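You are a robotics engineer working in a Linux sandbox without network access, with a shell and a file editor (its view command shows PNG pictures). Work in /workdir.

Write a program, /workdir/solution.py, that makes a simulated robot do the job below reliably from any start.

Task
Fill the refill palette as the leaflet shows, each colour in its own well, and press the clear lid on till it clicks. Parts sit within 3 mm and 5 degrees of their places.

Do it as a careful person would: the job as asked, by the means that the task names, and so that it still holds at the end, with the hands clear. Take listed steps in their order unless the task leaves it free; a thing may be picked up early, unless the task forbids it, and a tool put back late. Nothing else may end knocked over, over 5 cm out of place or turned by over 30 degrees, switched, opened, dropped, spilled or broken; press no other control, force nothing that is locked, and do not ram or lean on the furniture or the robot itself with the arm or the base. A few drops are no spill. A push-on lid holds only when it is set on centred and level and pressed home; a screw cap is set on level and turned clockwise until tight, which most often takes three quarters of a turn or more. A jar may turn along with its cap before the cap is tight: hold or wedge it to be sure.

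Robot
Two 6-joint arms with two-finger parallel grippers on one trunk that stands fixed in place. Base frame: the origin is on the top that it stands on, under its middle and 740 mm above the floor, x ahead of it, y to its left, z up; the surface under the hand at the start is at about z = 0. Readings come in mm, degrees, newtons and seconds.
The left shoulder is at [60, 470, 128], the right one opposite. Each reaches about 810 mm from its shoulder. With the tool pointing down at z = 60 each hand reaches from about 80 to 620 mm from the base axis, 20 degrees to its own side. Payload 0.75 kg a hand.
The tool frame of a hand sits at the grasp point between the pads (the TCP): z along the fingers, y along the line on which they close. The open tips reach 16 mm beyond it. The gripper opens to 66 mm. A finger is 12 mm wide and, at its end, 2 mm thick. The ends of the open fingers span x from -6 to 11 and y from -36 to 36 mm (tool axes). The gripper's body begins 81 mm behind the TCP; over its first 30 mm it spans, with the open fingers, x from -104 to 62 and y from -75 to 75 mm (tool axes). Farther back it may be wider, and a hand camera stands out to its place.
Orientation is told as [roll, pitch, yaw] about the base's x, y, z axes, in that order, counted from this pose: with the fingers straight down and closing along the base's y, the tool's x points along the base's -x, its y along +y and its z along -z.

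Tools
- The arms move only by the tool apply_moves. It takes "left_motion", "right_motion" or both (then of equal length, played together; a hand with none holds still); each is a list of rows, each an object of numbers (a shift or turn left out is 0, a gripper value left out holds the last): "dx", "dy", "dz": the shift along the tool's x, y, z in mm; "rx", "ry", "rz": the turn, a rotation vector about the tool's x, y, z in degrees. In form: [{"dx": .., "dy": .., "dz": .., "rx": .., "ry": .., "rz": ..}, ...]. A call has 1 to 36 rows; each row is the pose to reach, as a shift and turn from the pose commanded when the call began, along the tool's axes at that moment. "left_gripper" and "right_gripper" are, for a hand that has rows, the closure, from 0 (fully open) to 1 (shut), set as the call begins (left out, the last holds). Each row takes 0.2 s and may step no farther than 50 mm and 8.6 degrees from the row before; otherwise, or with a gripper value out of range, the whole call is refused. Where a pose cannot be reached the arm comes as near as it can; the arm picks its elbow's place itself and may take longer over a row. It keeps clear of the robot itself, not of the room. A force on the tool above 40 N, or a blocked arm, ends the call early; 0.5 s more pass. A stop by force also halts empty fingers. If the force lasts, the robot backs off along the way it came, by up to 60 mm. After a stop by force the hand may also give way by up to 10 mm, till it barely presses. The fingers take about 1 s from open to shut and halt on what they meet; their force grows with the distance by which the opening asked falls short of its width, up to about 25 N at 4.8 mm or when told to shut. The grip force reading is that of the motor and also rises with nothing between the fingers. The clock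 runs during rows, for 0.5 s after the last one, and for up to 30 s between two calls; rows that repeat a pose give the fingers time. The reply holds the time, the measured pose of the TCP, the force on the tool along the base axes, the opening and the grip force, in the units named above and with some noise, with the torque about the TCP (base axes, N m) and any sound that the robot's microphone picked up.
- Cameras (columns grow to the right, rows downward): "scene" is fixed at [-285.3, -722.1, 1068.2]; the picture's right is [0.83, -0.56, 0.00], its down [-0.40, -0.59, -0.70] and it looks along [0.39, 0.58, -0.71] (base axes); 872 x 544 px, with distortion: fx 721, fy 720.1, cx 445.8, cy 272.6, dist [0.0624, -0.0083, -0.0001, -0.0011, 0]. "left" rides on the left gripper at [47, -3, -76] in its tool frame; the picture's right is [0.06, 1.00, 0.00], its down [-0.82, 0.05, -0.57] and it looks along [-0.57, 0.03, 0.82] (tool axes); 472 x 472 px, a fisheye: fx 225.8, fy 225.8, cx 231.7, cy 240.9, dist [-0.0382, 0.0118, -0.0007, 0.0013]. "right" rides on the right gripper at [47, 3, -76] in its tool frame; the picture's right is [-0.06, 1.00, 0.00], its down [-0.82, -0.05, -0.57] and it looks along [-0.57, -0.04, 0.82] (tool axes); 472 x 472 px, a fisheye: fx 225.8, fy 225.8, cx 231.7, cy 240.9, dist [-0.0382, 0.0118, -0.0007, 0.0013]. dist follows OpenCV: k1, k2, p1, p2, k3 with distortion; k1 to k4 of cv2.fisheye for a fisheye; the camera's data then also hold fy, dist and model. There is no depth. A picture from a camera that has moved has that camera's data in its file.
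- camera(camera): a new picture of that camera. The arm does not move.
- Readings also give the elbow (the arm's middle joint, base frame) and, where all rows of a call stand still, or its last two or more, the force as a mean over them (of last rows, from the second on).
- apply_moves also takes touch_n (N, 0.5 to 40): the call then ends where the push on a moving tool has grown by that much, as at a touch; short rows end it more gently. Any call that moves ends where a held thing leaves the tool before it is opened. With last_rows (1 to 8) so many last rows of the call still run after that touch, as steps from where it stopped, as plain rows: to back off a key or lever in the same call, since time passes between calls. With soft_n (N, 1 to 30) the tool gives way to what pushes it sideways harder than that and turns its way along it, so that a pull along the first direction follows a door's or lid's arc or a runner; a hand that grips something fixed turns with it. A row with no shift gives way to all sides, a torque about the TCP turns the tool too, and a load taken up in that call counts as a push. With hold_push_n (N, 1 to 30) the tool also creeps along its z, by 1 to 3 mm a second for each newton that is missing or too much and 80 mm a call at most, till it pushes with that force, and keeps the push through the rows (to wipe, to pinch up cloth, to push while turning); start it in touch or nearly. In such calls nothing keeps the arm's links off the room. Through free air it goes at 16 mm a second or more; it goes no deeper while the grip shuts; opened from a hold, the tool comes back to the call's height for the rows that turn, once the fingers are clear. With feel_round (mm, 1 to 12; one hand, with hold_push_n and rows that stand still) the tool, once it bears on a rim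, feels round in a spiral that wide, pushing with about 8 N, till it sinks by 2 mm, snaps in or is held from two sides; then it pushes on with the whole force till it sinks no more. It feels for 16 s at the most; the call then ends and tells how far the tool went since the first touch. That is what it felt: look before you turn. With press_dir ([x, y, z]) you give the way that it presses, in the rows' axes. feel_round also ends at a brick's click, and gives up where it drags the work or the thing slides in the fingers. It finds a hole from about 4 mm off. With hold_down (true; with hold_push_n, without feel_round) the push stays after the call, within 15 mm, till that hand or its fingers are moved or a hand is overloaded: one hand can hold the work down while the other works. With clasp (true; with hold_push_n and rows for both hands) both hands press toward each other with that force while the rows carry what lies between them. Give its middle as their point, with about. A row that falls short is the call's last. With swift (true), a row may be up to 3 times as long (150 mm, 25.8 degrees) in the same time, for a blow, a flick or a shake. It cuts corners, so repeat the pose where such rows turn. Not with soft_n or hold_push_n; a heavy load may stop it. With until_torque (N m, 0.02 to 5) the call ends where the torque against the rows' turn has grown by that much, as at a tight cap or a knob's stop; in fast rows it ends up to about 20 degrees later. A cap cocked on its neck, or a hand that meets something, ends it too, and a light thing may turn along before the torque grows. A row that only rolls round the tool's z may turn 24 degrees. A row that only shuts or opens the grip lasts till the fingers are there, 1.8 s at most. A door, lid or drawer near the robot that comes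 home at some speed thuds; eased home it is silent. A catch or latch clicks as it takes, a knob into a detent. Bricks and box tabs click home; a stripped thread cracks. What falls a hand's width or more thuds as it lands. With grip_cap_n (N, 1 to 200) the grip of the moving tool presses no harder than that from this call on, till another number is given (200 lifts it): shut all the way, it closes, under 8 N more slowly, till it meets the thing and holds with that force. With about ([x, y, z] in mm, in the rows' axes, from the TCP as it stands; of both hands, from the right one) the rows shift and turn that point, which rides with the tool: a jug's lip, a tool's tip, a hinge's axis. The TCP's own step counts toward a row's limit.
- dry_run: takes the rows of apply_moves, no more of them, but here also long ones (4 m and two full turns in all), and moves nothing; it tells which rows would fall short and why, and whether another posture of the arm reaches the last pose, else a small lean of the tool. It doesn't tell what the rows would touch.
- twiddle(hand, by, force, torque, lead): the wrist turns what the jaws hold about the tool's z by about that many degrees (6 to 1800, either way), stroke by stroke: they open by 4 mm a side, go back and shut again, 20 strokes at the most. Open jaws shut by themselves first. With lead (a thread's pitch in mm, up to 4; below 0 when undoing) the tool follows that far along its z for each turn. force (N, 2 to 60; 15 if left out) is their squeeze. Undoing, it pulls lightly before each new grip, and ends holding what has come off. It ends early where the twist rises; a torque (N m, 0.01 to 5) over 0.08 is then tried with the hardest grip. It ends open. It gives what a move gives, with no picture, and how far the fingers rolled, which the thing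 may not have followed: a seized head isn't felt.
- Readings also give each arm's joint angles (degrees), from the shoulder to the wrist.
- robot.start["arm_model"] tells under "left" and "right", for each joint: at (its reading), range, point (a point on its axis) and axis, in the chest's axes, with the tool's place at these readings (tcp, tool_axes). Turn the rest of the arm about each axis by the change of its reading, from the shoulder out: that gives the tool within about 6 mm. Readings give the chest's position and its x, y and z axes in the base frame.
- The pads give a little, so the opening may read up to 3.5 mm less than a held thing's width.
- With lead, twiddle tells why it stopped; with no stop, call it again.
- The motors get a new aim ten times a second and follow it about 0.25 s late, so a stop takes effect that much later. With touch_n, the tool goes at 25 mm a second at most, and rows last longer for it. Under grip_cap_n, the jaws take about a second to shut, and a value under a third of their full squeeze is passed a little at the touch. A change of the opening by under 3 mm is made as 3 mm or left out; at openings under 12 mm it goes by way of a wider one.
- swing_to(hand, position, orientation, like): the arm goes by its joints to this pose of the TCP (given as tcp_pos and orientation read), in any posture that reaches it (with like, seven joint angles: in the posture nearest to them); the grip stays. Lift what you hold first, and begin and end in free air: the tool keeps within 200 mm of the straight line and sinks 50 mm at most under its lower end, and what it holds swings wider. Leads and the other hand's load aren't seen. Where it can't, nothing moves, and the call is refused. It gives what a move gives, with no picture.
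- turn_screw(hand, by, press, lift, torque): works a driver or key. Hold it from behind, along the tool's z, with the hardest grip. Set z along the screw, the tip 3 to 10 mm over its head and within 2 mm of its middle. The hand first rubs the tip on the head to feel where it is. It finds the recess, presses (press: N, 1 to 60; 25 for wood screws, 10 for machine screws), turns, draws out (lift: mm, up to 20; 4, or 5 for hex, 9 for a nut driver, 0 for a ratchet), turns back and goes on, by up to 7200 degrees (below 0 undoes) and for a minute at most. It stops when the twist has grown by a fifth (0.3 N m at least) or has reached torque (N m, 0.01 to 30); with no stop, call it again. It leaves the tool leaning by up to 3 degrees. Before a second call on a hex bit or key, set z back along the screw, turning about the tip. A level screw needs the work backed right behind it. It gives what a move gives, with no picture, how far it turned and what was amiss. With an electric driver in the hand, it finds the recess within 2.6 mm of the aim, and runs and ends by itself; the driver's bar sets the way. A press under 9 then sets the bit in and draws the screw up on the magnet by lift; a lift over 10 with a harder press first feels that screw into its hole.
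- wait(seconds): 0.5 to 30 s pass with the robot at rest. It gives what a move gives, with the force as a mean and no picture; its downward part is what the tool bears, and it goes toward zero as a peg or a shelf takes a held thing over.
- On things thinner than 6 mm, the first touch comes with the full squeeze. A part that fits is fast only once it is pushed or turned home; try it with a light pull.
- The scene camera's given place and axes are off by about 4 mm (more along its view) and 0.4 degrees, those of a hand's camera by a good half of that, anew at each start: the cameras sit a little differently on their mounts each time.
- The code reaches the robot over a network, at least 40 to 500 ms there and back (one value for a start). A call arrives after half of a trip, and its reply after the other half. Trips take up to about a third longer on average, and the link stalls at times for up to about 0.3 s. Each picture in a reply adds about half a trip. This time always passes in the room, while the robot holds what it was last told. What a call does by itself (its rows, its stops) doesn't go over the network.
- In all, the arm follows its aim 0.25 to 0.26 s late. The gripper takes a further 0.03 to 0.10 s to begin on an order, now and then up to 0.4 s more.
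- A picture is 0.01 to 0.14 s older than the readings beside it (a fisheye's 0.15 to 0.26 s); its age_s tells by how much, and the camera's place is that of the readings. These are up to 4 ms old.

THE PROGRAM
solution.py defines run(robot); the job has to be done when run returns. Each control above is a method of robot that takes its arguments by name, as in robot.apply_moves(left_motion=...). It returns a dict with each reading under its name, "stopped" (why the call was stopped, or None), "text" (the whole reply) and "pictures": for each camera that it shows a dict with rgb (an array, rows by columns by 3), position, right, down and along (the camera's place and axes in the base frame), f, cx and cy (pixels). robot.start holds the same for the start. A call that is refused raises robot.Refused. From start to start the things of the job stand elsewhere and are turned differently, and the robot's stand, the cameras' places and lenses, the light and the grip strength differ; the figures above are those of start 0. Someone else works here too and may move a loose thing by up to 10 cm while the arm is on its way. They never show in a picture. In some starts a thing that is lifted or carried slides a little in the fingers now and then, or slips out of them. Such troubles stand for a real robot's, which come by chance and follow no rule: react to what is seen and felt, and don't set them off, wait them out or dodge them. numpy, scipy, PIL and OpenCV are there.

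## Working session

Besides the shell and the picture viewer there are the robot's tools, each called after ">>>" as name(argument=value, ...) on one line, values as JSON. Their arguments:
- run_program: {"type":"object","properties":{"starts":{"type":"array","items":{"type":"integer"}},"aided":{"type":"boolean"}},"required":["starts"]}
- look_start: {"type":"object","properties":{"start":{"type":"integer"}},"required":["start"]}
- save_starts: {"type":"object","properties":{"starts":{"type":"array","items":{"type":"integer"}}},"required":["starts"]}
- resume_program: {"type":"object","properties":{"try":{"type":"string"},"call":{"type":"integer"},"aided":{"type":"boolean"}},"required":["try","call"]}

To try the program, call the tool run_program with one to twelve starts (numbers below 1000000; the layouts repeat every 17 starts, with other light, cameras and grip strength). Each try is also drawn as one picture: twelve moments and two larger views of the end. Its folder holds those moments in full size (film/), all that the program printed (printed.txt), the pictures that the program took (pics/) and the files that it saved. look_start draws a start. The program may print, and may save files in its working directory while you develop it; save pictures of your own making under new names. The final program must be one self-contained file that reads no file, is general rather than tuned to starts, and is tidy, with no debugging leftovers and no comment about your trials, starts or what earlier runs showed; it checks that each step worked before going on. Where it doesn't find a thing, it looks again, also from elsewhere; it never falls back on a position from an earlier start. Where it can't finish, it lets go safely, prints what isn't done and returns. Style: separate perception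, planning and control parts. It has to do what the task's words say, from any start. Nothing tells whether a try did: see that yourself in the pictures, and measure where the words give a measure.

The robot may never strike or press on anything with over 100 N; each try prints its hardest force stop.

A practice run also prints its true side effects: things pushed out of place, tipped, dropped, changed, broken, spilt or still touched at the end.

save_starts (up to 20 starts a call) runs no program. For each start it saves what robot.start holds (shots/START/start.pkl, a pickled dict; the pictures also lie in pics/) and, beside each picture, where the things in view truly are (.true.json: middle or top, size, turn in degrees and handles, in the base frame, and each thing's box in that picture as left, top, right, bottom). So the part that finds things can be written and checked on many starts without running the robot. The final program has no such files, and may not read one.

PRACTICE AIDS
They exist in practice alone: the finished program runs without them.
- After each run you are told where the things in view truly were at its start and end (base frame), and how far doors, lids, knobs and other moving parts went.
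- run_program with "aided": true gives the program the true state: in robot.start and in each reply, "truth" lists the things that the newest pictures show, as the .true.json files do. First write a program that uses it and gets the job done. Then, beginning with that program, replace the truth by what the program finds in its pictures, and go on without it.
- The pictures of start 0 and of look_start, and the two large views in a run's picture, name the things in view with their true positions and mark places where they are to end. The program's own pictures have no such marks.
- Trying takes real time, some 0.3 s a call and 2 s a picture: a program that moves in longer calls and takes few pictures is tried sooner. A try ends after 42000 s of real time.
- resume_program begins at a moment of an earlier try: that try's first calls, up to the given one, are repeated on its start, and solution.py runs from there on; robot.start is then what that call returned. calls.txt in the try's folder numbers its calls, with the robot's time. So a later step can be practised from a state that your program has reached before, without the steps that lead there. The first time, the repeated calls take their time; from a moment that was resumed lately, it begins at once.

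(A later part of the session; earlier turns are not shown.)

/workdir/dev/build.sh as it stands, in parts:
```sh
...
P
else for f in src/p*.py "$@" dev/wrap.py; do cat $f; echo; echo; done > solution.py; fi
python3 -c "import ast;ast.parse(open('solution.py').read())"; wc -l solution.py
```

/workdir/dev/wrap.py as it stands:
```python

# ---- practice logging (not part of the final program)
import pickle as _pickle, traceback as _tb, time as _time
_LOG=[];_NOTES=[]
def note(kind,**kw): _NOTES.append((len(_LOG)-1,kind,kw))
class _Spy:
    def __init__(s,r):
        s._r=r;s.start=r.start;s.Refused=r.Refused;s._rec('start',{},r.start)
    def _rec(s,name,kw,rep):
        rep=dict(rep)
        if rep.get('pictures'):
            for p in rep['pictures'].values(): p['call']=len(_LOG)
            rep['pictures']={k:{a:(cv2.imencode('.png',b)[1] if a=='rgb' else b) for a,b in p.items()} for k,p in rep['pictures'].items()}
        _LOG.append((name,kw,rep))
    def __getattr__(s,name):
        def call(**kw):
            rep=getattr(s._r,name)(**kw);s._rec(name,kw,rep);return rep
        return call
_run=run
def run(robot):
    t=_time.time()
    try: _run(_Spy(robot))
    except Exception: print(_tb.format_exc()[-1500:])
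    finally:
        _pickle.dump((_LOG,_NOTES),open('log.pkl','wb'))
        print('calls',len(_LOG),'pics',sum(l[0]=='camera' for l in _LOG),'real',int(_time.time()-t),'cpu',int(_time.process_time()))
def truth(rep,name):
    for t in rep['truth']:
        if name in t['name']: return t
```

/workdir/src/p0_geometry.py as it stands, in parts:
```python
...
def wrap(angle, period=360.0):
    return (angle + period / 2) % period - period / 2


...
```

>>> run_program(starts=[1,5], aided=true)

```text
start 1: the program crashed; ended at 358 s after 249 calls; force stops 0; side effects: none; picture: runs/011_start1/film.png
truly, at the start (base frame, mm): refill palette middle [252.0, 33.0, 7.0], turned -76.0 degrees; cream eyeshadow refill middle [66.0, 191.0, 6.0], turned 16.0 degrees; gold eyeshadow refill middle [283.0, 217.0, 10.0], turned -94.0 degrees; brown eyeshadow refill middle [293.0, 361.0, 10.0], turned -94.0 degrees; teal eyeshadow refill middle [83.0, 315.0, 6.0], turned -10.0 degrees; purple eyeshadow refill middle [239.0, 364.0, 10.0], turned -94.0 degrees; black eyeshadow refill middle [289.0, 313.0, 10.0], turned -94.0 degrees; pink blusher refill middle [344.0, 245.0, 10.0], turned -90.0 degrees; orange blusher refill middle [349.0, 325.0, 10.0], turned -99.0 degrees; double-ended brush middle [121.0, -162.0, 6.0], turned 6.0 degrees; mini lip gloss middle [208.0, -226.0, 10.0], turned -3.0 degrees; clear palette lid middle [310.0, -210.0, 28.0], turned -90.0 degrees; palette leaflet middle [520.0, 62.0, 133.0], turned -88.0 degrees; lid tray middle [280.0, -210.0, 13.0], turned -90.0 degrees; green eyeshadow refill middle [236.0, 317.0, 10.0], turned -94.0 degrees; refill tray middle [290.0, 289.0, 7.0], turned -94.0 degrees
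truly, at the end (base frame, mm): refill palette middle [252.0, 34.0, 7.0], turned -76.0 degrees; cream eyeshadow refill middle [271.0, 106.0, 14.0], turned 165.0 degrees; gold eyeshadow refill middle [281.0, 67.0, 14.0], turned 10.0 degrees; brown eyeshadow refill middle [293.0, 361.0, 10.0], turned -94.0 degrees; teal eyeshadow refill middle [229.0, 95.0, 14.0], turned 138.0 degrees; purple eyeshadow refill middle [239.0, 56.0, 14.0], turned 85.0 degrees; black eyeshadow refill middle [249.0, 17.0, 14.0], turned -155.0 degrees; pink blusher refill middle [301.0, -15.0, 14.0], turned 15.0 degrees; orange blusher refill middle [260.0, -25.0, 14.0], turned -76.0 degrees; double-ended brush middle [201.0, 54.0, 16.0], turned 103.0 degrees; mini lip gloss middle [208.0, -226.0, 10.0], turned -3.0 degrees; clear palette lid middle [310.0, -210.0, 28.0], turned -90.0 degrees; blue plug middle [350.0, -536.0, 5.0], turned -90.0 degrees; lit mirror middle [475.0, -542.0, 105.0], turned -90.0 degrees; blue plug middle [349.0, -604.0, 5.0], turned -90.0 degrees; blue lead middle [246.0, -570.0, 2.0]
cream  z -0.4 gap 0.1 left -0.2 open 24.2 True True l 0.2 0.6 [ 0.4  0.8 -0.4 -0.4 -0.7  0.5] [ 0.1  0.5  3.6 -0.  -0.2 -0. ]
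gold e z 3.9 gap 0.3 left -0.4 open 24.7 True True l -0.5 1.7 [ 0.6 -0.   0.7  0.1 -0.8  0.4] [ 0.4 -0.2  0.7  0.1  0.1 -0. ]
brown eyeshadow not seen 2
teal e z -0.4 gap 0.9 left -0.8 open 24.4 True True l 1.4 1.1 [ 0.7 -0.7  0.1 -0.6 -0.8  0.1] [ 0.3 -0.4  0.3  0.1  0.  -0. ]
purple z -0.0 gap 0.2 left -0.3 open 24.4 True True l 0.1 2.2 [ 0.7 -1.3  1.2 -0.5 -0.4 -0.5] [-0.3 -0.2  0.9  0.1 -0.1 -0. ]
black  z 3.3 gap 0.5 left -0.1 open 24.4 True True l 0.4 0.7 [ 0.3  0.5 -0.3  0.2  1.1  0.2] [ 0.5  0.   0.9  0.1  0.1 -0. ]
orange z 3.8 gap 0.1 left -0.4 open 30.9 True True l 0.8 3.1 [ 0.6  0.2  2.1 -0.1 -0.7  0.2] [ 0.1 -0.2  0.4  0.2 -0.  -0.6]
pink b z 2.4 gap 0.3 left -0.4 open 30.7 True True l 1.7 1.0 [ 0.7 -0.5 -0.  -0.3 -1.2  0.2] [ 0.1  0.2 -0.1  0.1  0.1  0.2]
lip gloss not seen 2
brush z 4.3 gap 0.1 left -1.8 open 10.9 True True l 3.3 99.0 [ 1.   0.7  5.3 -0.1  0.2 -0.2] [-0.3 -0.1 -3.2  0.3  0.1 -0.9]
Traceback (most recent call last):
  File "solution.py", line 1078, in run
    _pickle.dump((_LOG,_NOTES),open('log.pkl','wb'))
    ~~~~~~~~~~~~^^^^^^^^^^^^^^^^^^^^^^^^^^^^^^^^^^^^
_pickle.PicklingError: Can't pickle <class '<run_path>.Fit'>: import of module '<run_path>' failed

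start 5: the program crashed; ended at 525 s after 308 calls; force stops 0; side effects: none; picture: runs/011_start5/film.png
truly, at the start (base frame, mm): refill palette middle [303.0, 16.0, 7.0], turned 10.0 degrees; cream eyeshadow refill middle [83.0, 243.0, 6.0], turned 66.0 degrees; gold eyeshadow refill middle [283.0, 213.0, 10.0], turned -90.0 degrees; brown eyeshadow refill middle [283.0, 357.0, 10.0], turned -90.0 degrees; teal eyeshadow refill middle [98.0, 176.0, 6.0], turned -96.0 degrees; purple eyeshadow refill middle [229.0, 357.0, 10.0], turned -90.0 degrees; black eyeshadow refill middle [283.0, 309.0, 10.0], turned -90.0 degrees; pink blusher refill middle [342.0, 245.0, 10.0], turned -86.0 degrees; orange blusher refill middle [342.0, 325.0, 10.0], turned -95.0 degrees; double-ended brush middle [97.0, -115.0, 6.0], turned -58.0 degrees; mini lip gloss middle [121.0, -207.0, 6.0], turned 62.0 degrees; clear palette lid middle [310.0, -210.0, 28.0], turned -90.0 degrees; palette leaflet middle [517.0, 69.0, 133.0], turned -89.0 degrees; lid tray middle [280.0, -210.0, 13.0], turned -90.0 degrees; green eyeshadow refill middle [229.0, 309.0, 10.0], turned -90.0 degrees; blue eyeshadow refill middle [283.0, 261.0, 10.0], turned -90.0 degrees
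truly, at the end (base frame, mm): refill palette middle [303.0, 16.0, 7.0], turned 10.0 degrees; cream eyeshadow refill middle [232.0, 41.0, 14.0], turned -42.0 degrees; gold eyeshadow refill middle [272.0, 48.0, 14.0], turned 85.0 degrees; brown eyeshadow refill middle [312.0, 54.0, 14.0], turned 10.0 degrees; teal eyeshadow refill middle [240.0, -1.0, 14.0], turned -175.0 degrees; purple eyeshadow refill middle [280.0, 5.0, 14.0], turned 159.0 degrees; black eyeshadow refill middle [319.0, 12.0, 14.0], turned -94.0 degrees; pink blusher refill middle [355.0, 61.0, 14.0], turned 100.0 degrees; orange blusher refill middle [362.0, 19.0, 14.0], turned 99.0 degrees; double-ended brush middle [279.0, -32.0, 16.0], turned 10.0 degrees; mini lip gloss middle [359.0, -19.0, 18.0], turned 9.0 degrees; clear palette lid middle [310.0, -210.0, 28.0], turned -90.0 degrees; blue plug middle [351.0, -536.0, 5.0], turned -90.0 degrees; lit mirror middle [475.0, -542.0, 105.0], turned -90.0 degrees; blue plug middle [349.0, -604.0, 5.0], turned -90.0 degrees; blue lead middle [246.0, -570.0, 2.0]
cream  z -0.9 gap 0.1 left -1.1 open 24.4 True True l 1.2 4.0 [-0.6 -0.7  3.  -0.4  0.4 -0.1] [ 0.3  0.4  3.   0.1  0.1 -0. ]
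gold e z 3.5 gap 0.4 left -0.8 open 24.4 True True l 0.9 1.3 [ 0.3 -0.4  0.3 -0.3 -0.2 -0.6] [ 0.4 -0.4  1.   0.1  0.1 -0. ]
brown  z 1.5 gap 0.0 left -1.0 open 24.8 True True l 1.3 1.8 [-0.1 -0.1  0.8  0.3 -0.2  0.3] [ 0.  -0.2  1.1  0.1  0.  -0. ]
teal e z 0.1 gap 0.2 left -0.8 open 24.4 True True l 1.4 1.5 [-0.3 -0.5  0.5 -0.2  0.7 -0.4] [-0.2  0.1  0.4  0.  -0.1 -0. ]
purple z 4.3 gap 0.9 left -0.8 open 24.8 True True l 2.4 99.0 [-2.6  0.8  4.4 -0.3  0.3 -0.4] [ 0.3  0.3  0.5  0.   0.1 -0. ]
black  z 3.0 gap 0.3 left -2.5 open 24.4 True True l 1.1 2.7 [-0.1  0.2  1.7 -0.3  0.1 -0.2] [ 0.6 -0.1  0.7  0.1  0.1 -0. ]
orange z 1.6 gap 0.1 left -2.0 open 31.0 True True l 1.3 3.0 [-0.1  0.5  2.   0.4 -0.1  0.1] [-0.2  0.2  1.1  0.  -0.1 -0.1]
pink b z 2.9 gap 0.0 left -1.7 open 31.0 True True l 0.6 2.9 [ 0.3  1.1  1.9 -0.2 -0.3  0.5] [ 0.2  0.   0.6 -0.2  0.  -0.1]
lip gl z 3.2 gap 0.5 left -1.6 open 10.9 True True l 6.9 99.0 [ 0.9  0.8  8.9 -0.1  0.2 -0.3] [-1.6  0.2 -1.2  0.  -0.2 -0. ]
brush z 2.1 gap 0.3 left -0.4 open 10.9 True True l 1.9 4.6 [ 1.1 -0.3  3.6  0.8 -0.3 -0.2] [-0.6 -0.2 -1.5  0.1  0.   0.6]
Traceback (most recent call last):
  File "solution.py", line 1078, in run
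    _pickle.dump((_LOG,_NOTES),open('log.pkl','wb'))
    ~~~~~~~~~~~~^^^^^^^^^^^^^^^^^^^^^^^^^^^^^^^^^^^^
_pickle.PicklingError: Can't pickle <class '<run_path>.Fit'>: import of module '<run_path>' failed
```

```bash
cd /workdir && python3 - <<'E'
s=open('dev/wrap.py').read()
s=s.replace("def note(kind,**kw): _NOTES.append((len(_LOG)-1,kind,kw))","""import dataclasses as _dc
def _plain(x):
    if _dc.is_dataclass(x): return {f.name:_plain(getattr(x,f.name)) for f in _dc.fields(x)}
    if isinstance(x,(list,tuple)): return [_plain(y) for y in x]
    if isinstance(x,dict): return {k:_plain(y) for k,y in x.items()}
    if isinstance(x,np.ndarray): return x.copy()
    return x if isinstance(x,(int,float,str,bool,type(None),np.generic)) else type(x).__name__
def note(kind,**kw): _NOTES.append((len(_LOG)-1,kind,_plain(kw)))""")
open('dev/wrap.py','w').write(s)
E
ls runs/011_start5/pics/*.png | xargs -n1 basename | tr '\n' ' '; echo; ls runs/011_start1/pics/*.png | xargs -n1 basename | tr '\n' ' '
```

```text
000_left.png 000_right.png 000_scene.png 006_scene.png 009_left.png 012_left.png 016_left.png 019_left.png 021_left.png 024_left.png 028_left.png 031_left.png 033_left.png 036_left.png 038_left.png 045_left.png 049_left.png 052_left.png 054_left.png 059_left.png 062_left.png 064_left.png 068_left.png 070_left.png 082_left.png 086_left.png 090_left.png 092_left.png 098_left.png 100_left.png 103_left.png 105_left.png 108_left.png 116_left.png 119_left.png 122_left.png 124_left.png 129_left.png 132_left.png 134_left.png 136_left.png 138_left.png 153_left.png 156_left.png 159_left.png 161_left.png 165_left.png 167_left.png 169_left.png 172_left.png 174_left.png 185_left.png 188_left.png 190_left.png 193_left.png 197_left.png 199_left.png 201_left.png 204_left.png 206_left.png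 214_left.png 218_left.png 220_left.png 222_left.png 228_left.png 230_left.png 232_left.png 235_left.png 238_left.png 244_left.png 247_left.png 250_left.png 252_left.png 256_left.png 258_left.png 260_left.png 264_left.png 266_left.png 272_left.png 275_left.png 279_right.png 281_right.png 283_right.png 286_right.png 288_right.png 290_right.png 294_right.png 296_right.png 298_right.png 300_right.png 303_right.png 311_right.png 314_right.png 316_right.png 319_right.png 323_right.png 325_right.png 327_right.png 329_right.png 331_right.png 343_right.png 346_right.png 349_scene.png 
000_left.png 000_right.png 000_scene.png 006_scene.png 009_left.png 011_left.png 014_left.png 016_left.png 019_left.png 021_left.png 026_left.png 028_left.png 030_left.png 033_left.png 035_left.png 044_left.png 048_left.png 051_left.png 053_left.png 059_left.png 061_left.png 063_left.png 066_left.png 068_left.png 077_left.png 081_left.png 084_left.png 086_left.png 089_left.png 091_left.png 096_left.png 098_left.png 100_left.png 103_left.png 105_left.png 113_left.png 116_left.png 119_left.png 121_left.png 125_left.png 128_left.png 130_left.png 134_left.png 136_left.png 144_left.png 147_left.png 151_left.png 153_left.png 157_left.png 159_left.png 162_left.png 164_left.png 166_left.png 173_left.png 176_left.png 178_left.png 180_left.png 187_left.png 189_left.png 191_left.png 194_left.png 196_left.png 203_left.png 206_left.png 209_left.png 211_left.png 215_left.png 217_left.png 219_left.png 222_left.png 224_left.png 236_left.png 239_left.png 242_right.png 245_right.png 247_right.png 249_right.png 252_right.png 254_right.png 256_right.png 258_right.png 261_right.png 263_right.png 265_right.png 268_right.png 270_right.png 277_right.png 280_right.png 283_scene.png 
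```

```bash
cd /workdir && ls -la . src dev runs && wc -l src/* && cat src/p0_geometry.py src/p1_shapes.py
```

```text
.:
total 88
drwxr-xr-x  9 agent agent  4096 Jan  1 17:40 .
drwxr-xr-x 22 root  root   4096 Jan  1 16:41 ..
drwxr-xr-x  2 agent agent  4096 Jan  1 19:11 dev
drwxr-xr-x  2 agent agent  4096 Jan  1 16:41 pics
drwxr-xr-x 17 agent agent  4096 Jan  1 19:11 runs
drwxr-xr-x 19 agent agent  4096 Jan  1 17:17 shots
-rw-r--r--  1 agent agent 51324 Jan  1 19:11 solution.py
drwxr-xr-x  2 agent agent  4096 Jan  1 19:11 src
drwxr-xr-x  3 agent agent  4096 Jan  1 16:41 start0
drwxr-xr-x  2 agent agent  4096 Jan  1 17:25 tmp

dev:
total 252
drwxr-xr-x 2 agent agent   4096 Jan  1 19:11 .
drwxr-xr-x 9 agent agent   4096 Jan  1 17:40 ..
-rw-r--r-- 1 agent agent   1472 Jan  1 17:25 base0.py
-rw-r--r-- 1 agent agent   2044 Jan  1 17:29 base1.py
-rwxr-xr-x 1 agent agent    446 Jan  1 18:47 build.sh
-rw-r--r-- 1 agent agent   2422 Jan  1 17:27 cam0.py
-rw-r--r-- 1 agent agent   1024 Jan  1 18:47 ctl0.py
-rw-r--r-- 1 agent agent   3256 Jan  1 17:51 head1.py
-rw-r--r-- 1 agent agent   1673 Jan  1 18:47 j1.py
-rw-r--r-- 1 agent agent   2078 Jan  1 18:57 j2.py
-rw-r--r-- 1 agent agent   5043 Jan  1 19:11 j3.py
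-rw-r--r-- 1 agent agent   1161 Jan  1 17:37 kin0.py
-rw-r--r-- 1 agent agent   1690 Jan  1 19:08 lib.py
-rw-r--r-- 1 agent agent   1188 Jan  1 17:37 plot.py
-rw-r--r-- 1 agent agent    821 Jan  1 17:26 sheet.py
-rw-r--r-- 1 agent agent    548 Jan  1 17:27 t1.py
-rw-r--r-- 1 agent agent    832 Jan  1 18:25 t10.py
-rw-r--r-- 1 agent agent   1598 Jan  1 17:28 t2.pkl
-rw-r--r-- 1 agent agent   5017 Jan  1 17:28 t2.py
-rw-r--r-- 1 agent agent    827 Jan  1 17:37 t3.py
-rw-r--r-- 1 agent agent    817 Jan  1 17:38 t4.py
-rw-r--r-- 1 agent agent   3268 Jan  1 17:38 t5.py
-rw-r--r-- 1 agent agent   2473 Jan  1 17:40 t6.py
-rw-r--r-- 1 agent agent   1160 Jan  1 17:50 t7.py
-rw-r--r-- 1 agent agent    659 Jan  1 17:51 t8.py
-rw-r--r-- 1 agent agent    348 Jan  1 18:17 t9.py
-rw-r--r-- 1 agent agent    805 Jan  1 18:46 u1.py
-rw-r--r-- 1 agent agent 100386 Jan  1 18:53 u2.pkl
-rw-r--r-- 1 agent agent   1125 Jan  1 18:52 u2.py
-rw-r--r-- 1 agent agent   1679 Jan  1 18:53 u3.py
-rw-r--r-- 1 agent agent    905 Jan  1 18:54 u4.py
-rw-r--r-- 1 agent agent   4168 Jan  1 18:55 u5.py
-rw-r--r-- 1 agent agent    491 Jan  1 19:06 u6.py
-rw-r--r-- 1 agent agent   1914 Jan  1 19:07 u7.py
-rw-r--r-- 1 agent agent   1542 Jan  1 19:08 u8.py
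-rw-r--r-- 1 agent agent   1608 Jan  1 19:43 wrap.py

runs:
total 68
drwxr-xr-x 17 agent agent 4096 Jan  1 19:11 .
drwxr-xr-x  9 agent agent 4096 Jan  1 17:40 ..
drwxr-xr-x  3 agent agent 4096 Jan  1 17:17 002_start1
drwxr-xr-x  4 agent agent 4096 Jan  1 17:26 003_start1
drwxr-xr-x  4 agent agent 4096 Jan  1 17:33 004_start1
drwxr-xr-x  4 agent agent 4096 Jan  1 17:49 005_start1
drwxr-xr-x  4 agent agent 4096 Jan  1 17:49 005_start4
drwxr-xr-x  4 agent agent 4096 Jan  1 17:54 006_start1
drwxr-xr-x  4 agent agent 4096 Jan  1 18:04 007_start1
drwxr-xr-x  4 agent agent 4096 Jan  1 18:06 007_start8
drwxr-xr-x  4 agent agent 4096 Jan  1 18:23 008_start1
drwxr-xr-x  4 agent agent 4096 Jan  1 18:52 009_start0
drwxr-xr-x  4 agent agent 4096 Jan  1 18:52 009_start2
drwxr-xr-x  4 agent agent 4096 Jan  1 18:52 009_start3
drwxr-xr-x  4 agent agent 4096 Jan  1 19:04 010_start5
drwxr-xr-x  4 agent agent 4096 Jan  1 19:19 011_start1
drwxr-xr-x  4 agent agent 4096 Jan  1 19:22 011_start5

src:
total 64
drwxr-xr-x 2 agent agent 4096 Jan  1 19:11 .
drwxr-xr-x 9 agent agent 4096 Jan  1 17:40 ..
-rw-r--r-- 1 agent agent 2419 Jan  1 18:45 p0_geometry.py
-rw-r--r-- 1 agent agent 6227 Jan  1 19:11 p1_shapes.py
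-rw-r--r-- 1 agent agent 9546 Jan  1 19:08 p2_views.py
-rw-r--r-- 1 agent agent 7693 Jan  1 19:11 p3_finding.py
-rw-r--r-- 1 agent agent 5011 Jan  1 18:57 p4_arm_model.py
-rw-r--r-- 1 agent agent 6115 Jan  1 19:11 p5_planning.py
-rw-r--r-- 1 agent agent 8064 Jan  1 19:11 p6_control.py
   93 src/p0_geometry.py
  147 src/p1_shapes.py
  194 src/p2_views.py
  145 src/p3_finding.py
  108 src/p4_arm_model.py
  135 src/p5_planning.py
  151 src/p6_control.py
  973 total
"""Fill the refill palette as its leaflet shows and press the clear lid on.

Parts: geometry and the shapes of the things, perception, planning, control, and the job itself.
Lengths are in mm and angles in degrees; poses are 4 x 4 matrices.
"""
from dataclasses import dataclass

import cv2
import numpy as np
from scipy.optimize import least_squares, linear_sum_assignment
from scipy.spatial.transform import Rotation

# ======================================================================================
# Geometry
# ======================================================================================

TOOL_DOWN = np.diag([-1.0, 1.0, -1.0])


def pose(position=(0.0, 0.0, 0.0), rotation=np.eye(3)):
    matrix = np.eye(4)
    matrix[:3, :3] = rotation
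    matrix[:3, 3] = position
    return matrix


def turn(rotvec):
    return cv2.Rodrigues(np.radians(np.asarray(rotvec, float)))[0]


def turn_vector(rotation):
    return Rotation.from_matrix(rotation).as_rotvec(degrees=True)


def from_vector(v):
    return pose(v[:3], turn(v[3:]))


def to_vector(matrix):
    return np.r_[matrix[:3, 3], turn_vector(matrix[:3, :3])]


def invert(matrix):
    return pose(-matrix[:3, :3].T @ matrix[:3, 3], matrix[:3, :3].T)


def apply(matrix, points):
    return np.asarray(points, float) @ matrix[:3, :3].T + matrix[:3, 3]


def flat_pose(x, y, z=0.0, yaw=0.0):
    return pose((x, y, z), turn((0.0, 0.0, yaw)))


def down_pose(x, y, z, yaw):
    """Tool pose with the fingers straight down."""
    return pose((x, y, z), turn((0.0, 0.0, yaw)) @ TOOL_DOWN)


def raised(matrix, height):
    return pose((0.0, 0.0, height)) @ matrix


def yaw_of(matrix):
    return float(np.degrees(np.arctan2(-matrix[0, 1], matrix[1, 1])))


def tilt_of(matrix):
    return float(np.degrees(np.arccos(min(1.0, abs(matrix[2, 2])))))


def wrap(angle, period=360.0):
    return (angle + period / 2) % period - period / 2


def unit(vectors):
    return vectors / (np.linalg.norm(vectors, axis=-1, keepdims=True) + 1e-12)


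def pose_change(after, before):
    """Shift of the origin and turn, both along the base axes."""
    return np.r_[after[:3, 3] - before[:3, 3], turn_vector(after[:3, :3] @ before[:3, :3].T)]


def changed(matrix, change):
    return pose(matrix[:3, 3] + change[:3], turn(change[3:]) @ matrix[:3, :3])


def nearest_rotation(columns):
    u, _, vt = np.linalg.svd(np.array(columns, float).T)
    return u @ vt


# ======================================================================================
# Shapes of the things. A thing's frame lies in the middle of its underside, x along its length.
# ======================================================================================


@dataclass(frozen=True)
class Shape:
    half: tuple        # half length and half width
    height: float
    face: tuple        # half length and half width of the coloured top
    face_depth: float  # how far the colour reaches down the sides
    period: float      # turn after which it looks the same; 0 if it is round


@dataclass(frozen=True)
class Well:
    shape: Shape
    x: float
    y: float


ROUND_PAN = Shape((13.0, 13.0), 13.0, (12.0, 12.0), 1.0, 0.0)
SQUARE_PAN = Shape((16.0, 16.0), 13.0, (15.0, 15.0), 1.0, 90.0)
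BRUSH = Shape((48.0, 6.0), 12.0, (24.0, 6.0), 12.0, 180.0)
GLOSS = Shape((27.0, 6.0), 12.0, (18.0, 6.0), 12.0, 180.0)

PALETTE_HALF = (90.0, 63.0)
INSERT_HALF = (85.0, 58.0)
LEDGE_HEIGHT = 8.0
PALETTE_HEIGHT = 14.0
WELL_DEPTH = 6.0
WELL_PLAY = 1.5
WELLS = ([Well(ROUND_PAN, x, y) for y in (36.0, -7.0) for x in (-65.0, -25.0, 15.0)]
         + [Well(SQUARE_PAN, 59.0, 36.0), Well(SQUARE_PAN, 59.0, -7.0),
            Well(BRUSH, -31.0, -44.0), Well(GLOSS, 52.0, -44.0)])


@dataclass(frozen=True)
class Kind:
    name: str
    shape: Shape
    colours: tuple     # as shares of the table's red, green and blue; several where it shines


KINDS = (
    Kind("cream eyeshadow", ROUND_PAN, ((1.14, 1.22, 1.33),)),
    Kind("gold eyeshadow", ROUND_PAN, ((1.0, 0.87, 0.38),)),
    Kind("brown eyeshadow", ROUND_PAN, ((0.55, 0.39, 0.35),)),
    Kind("teal eyeshadow", ROUND_PAN, ((0.2, 0.71, 0.9),)),
    Kind("purple eyeshadow", ROUND_PAN, ((0.55, 0.36, 1.05),)),
    Kind("black eyeshadow", ROUND_PAN, ((0.25, 0.28, 0.36),)),
    Kind("blue eyeshadow", ROUND_PAN, ((0.3, 0.53, 1.37),)),
    Kind("green eyeshadow", ROUND_PAN, ((0.48, 0.88, 0.45),)),
    Kind("lip gloss", GLOSS, ((0.88, 0.22, 0.34), (0.95, 0.42, 0.56), (1.05, 0.65, 0.84))),
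    Kind("brush", BRUSH, ((1.1, 0.95, 1.22), (1.16, 1.1, 1.38))),
    Kind("orange blusher", SQUARE_PAN, ((1.2, 0.8, 0.52),)),
    Kind("pink blusher", SQUARE_PAN, ((1.21, 0.7, 1.19),)),
)

LID_HALF = (89.0, 62.0)
LID_HEIGHT = 39.0

FULL_OPENING = 66.0
FINGERTIP = np.array([3.0, 0.0, 17.4])
# Seen from the hand's camera, with y counted outward from the finger's inner face.
FINGER_SILHOUETTE = np.array([[14.04, 13.48, -10.0], [8.35, 2.38, 17.37], [7.5, 0.0, 17.37],
                              [-1.25, 0.0, 17.37], [-14.9, 3.78, -20.0]])
FINGER_COVER = np.array([[10.0, -0.7, 18.3], [-2.5, -0.7, 18.3], [-26.0, 4.5, -45.0], [-26.0, 4.5, -70.0],
                         [-10.0, 70.0, -70.0], [19.0, 70.0, -35.0], [19.0, 25.0, -25.0], [15.5, 13.0, -10.0]])

BRIGHTER = np.full(3, 1 / 3)
REDDER = np.array([1.0, 0.0, 0.0])
LESS_GOLD = np.array([-0.6, 0.0, 1.0])


@dataclass
class Edges:
    """Points on edges that run anticlockwise round a face, and the colour change to the outside."""
    points: np.ndarray
    tangents: np.ndarray
    cues: np.ndarray

    def __add__(self, other):
        return Edges(np.vstack([self.points, other.points]), np.vstack([self.tangents, other.tangents]),
                     np.vstack([self.cues, other.cues]))

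    def only(self, keep):
        return Edges(self.points[keep], self.tangents[keep], self.cues[keep])

    def facing(self, eye):
        """How far the eye is outside each edge."""
        return np.sum((eye - self.points) * np.cross(self.tangents, (0.0, 0.0, 1.0)), axis=1)

    def dropped(self, eye, depth):
        """The silhouette of a block: where a side is in view, its lower edge bounds it."""
        points = self.points.copy()
        points[self.facing(eye) > 0, 2] -= depth
        return Edges(points, self.tangents, self.cues)


def line_edges(first, last, cue, spacing, margin):
    length = np.linalg.norm(last - first)
    along = np.linspace(margin, length - margin, max(2, int((length - 2 * margin) / spacing) + 1))
    tangents = np.tile((last - first) / length, (len(along), 1))
    return Edges(first + tangents * along[:, None], tangents, np.tile(cue, (len(along), 1)))


def box_edges(centre, half, cue, spacing, margin):
    corners = np.array(centre) + np.array([[-1, -1, 0], [1, -1, 0], [1, 1, 0], [-1, 1, 0]]) * (*half, 0.0)
    sides = [line_edges(corners[i - 1], corners[i], cue, spacing, margin) for i in range(4)]
    return sum(sides[1:], sides[0])


def circle_edges(centre, radius, cue, count):
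    angles = (np.arange(count) + 0.5) * 2 * np.pi / count
    outward = np.stack([np.cos(angles), np.sin(angles), np.zeros(count)], axis=1)
    return Edges(np.array(centre) + radius * outward, np.cross((0.0, 0.0, 1.0), outward), np.tile(cue, (count, 1)))


def insert_edges(eye):
    edges = box_edges((0.0, 0.0, PALETTE_HEIGHT), INSERT_HALF, REDDER, 4.0, 4.0)
    return edges.dropped(eye, PALETTE_HEIGHT - LEDGE_HEIGHT)


def palette_edges(eye, empty_wells):
    base = box_edges((0.0, 0.0, LEDGE_HEIGHT), PALETTE_HALF, LESS_GOLD, 4.0, 4.0)
    hidden_width = -base.facing(eye) * (PALETTE_HEIGHT - LEDGE_HEIGHT) / max(eye[2] - PALETTE_HEIGHT, 1.0)
    base = base.only(hidden_width < PALETTE_HALF[0] - INSERT_HALF[0] - 1.5).dropped(eye, LEDGE_HEIGHT)
    rims = [circle_edges((well.x, well.y, PALETTE_HEIGHT), well.shape.half[0] + WELL_PLAY, BRIGHTER, 24)
            for well in empty_wells if well.shape is ROUND_PAN]
    return sum(rims, insert_edges(eye) + base)


def face_edges(eye, shape, cue):
    centre = (0.0, 0.0, shape.height)
    if shape.period == 0:
        return circle_edges(centre, shape.face[0], cue, 48).dropped(eye, shape.face_depth)
    return box_edges(centre, shape.face, cue, 1.5, 1.5).dropped(eye, shape.face_depth)


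def finger_edges(opening):
    corners = FINGER_SILHOUETTE + (0.0, opening / 2, 0.0)
    lines = []
    for first, last, spacing, margin in ((0, 1, 1.9, 4.5), (2, 3, 0.85, 1.3), (3, 4, 2.1, 6.0)):
        lines.append(line_edges(corners[first], corners[last], BRIGHTER, spacing, margin))
        lines.append(line_edges(corners[last] * (1, -1, 1), corners[first] * (1, -1, 1), BRIGHTER, spacing, margin))
    return sum(lines[1:], lines[0])
```

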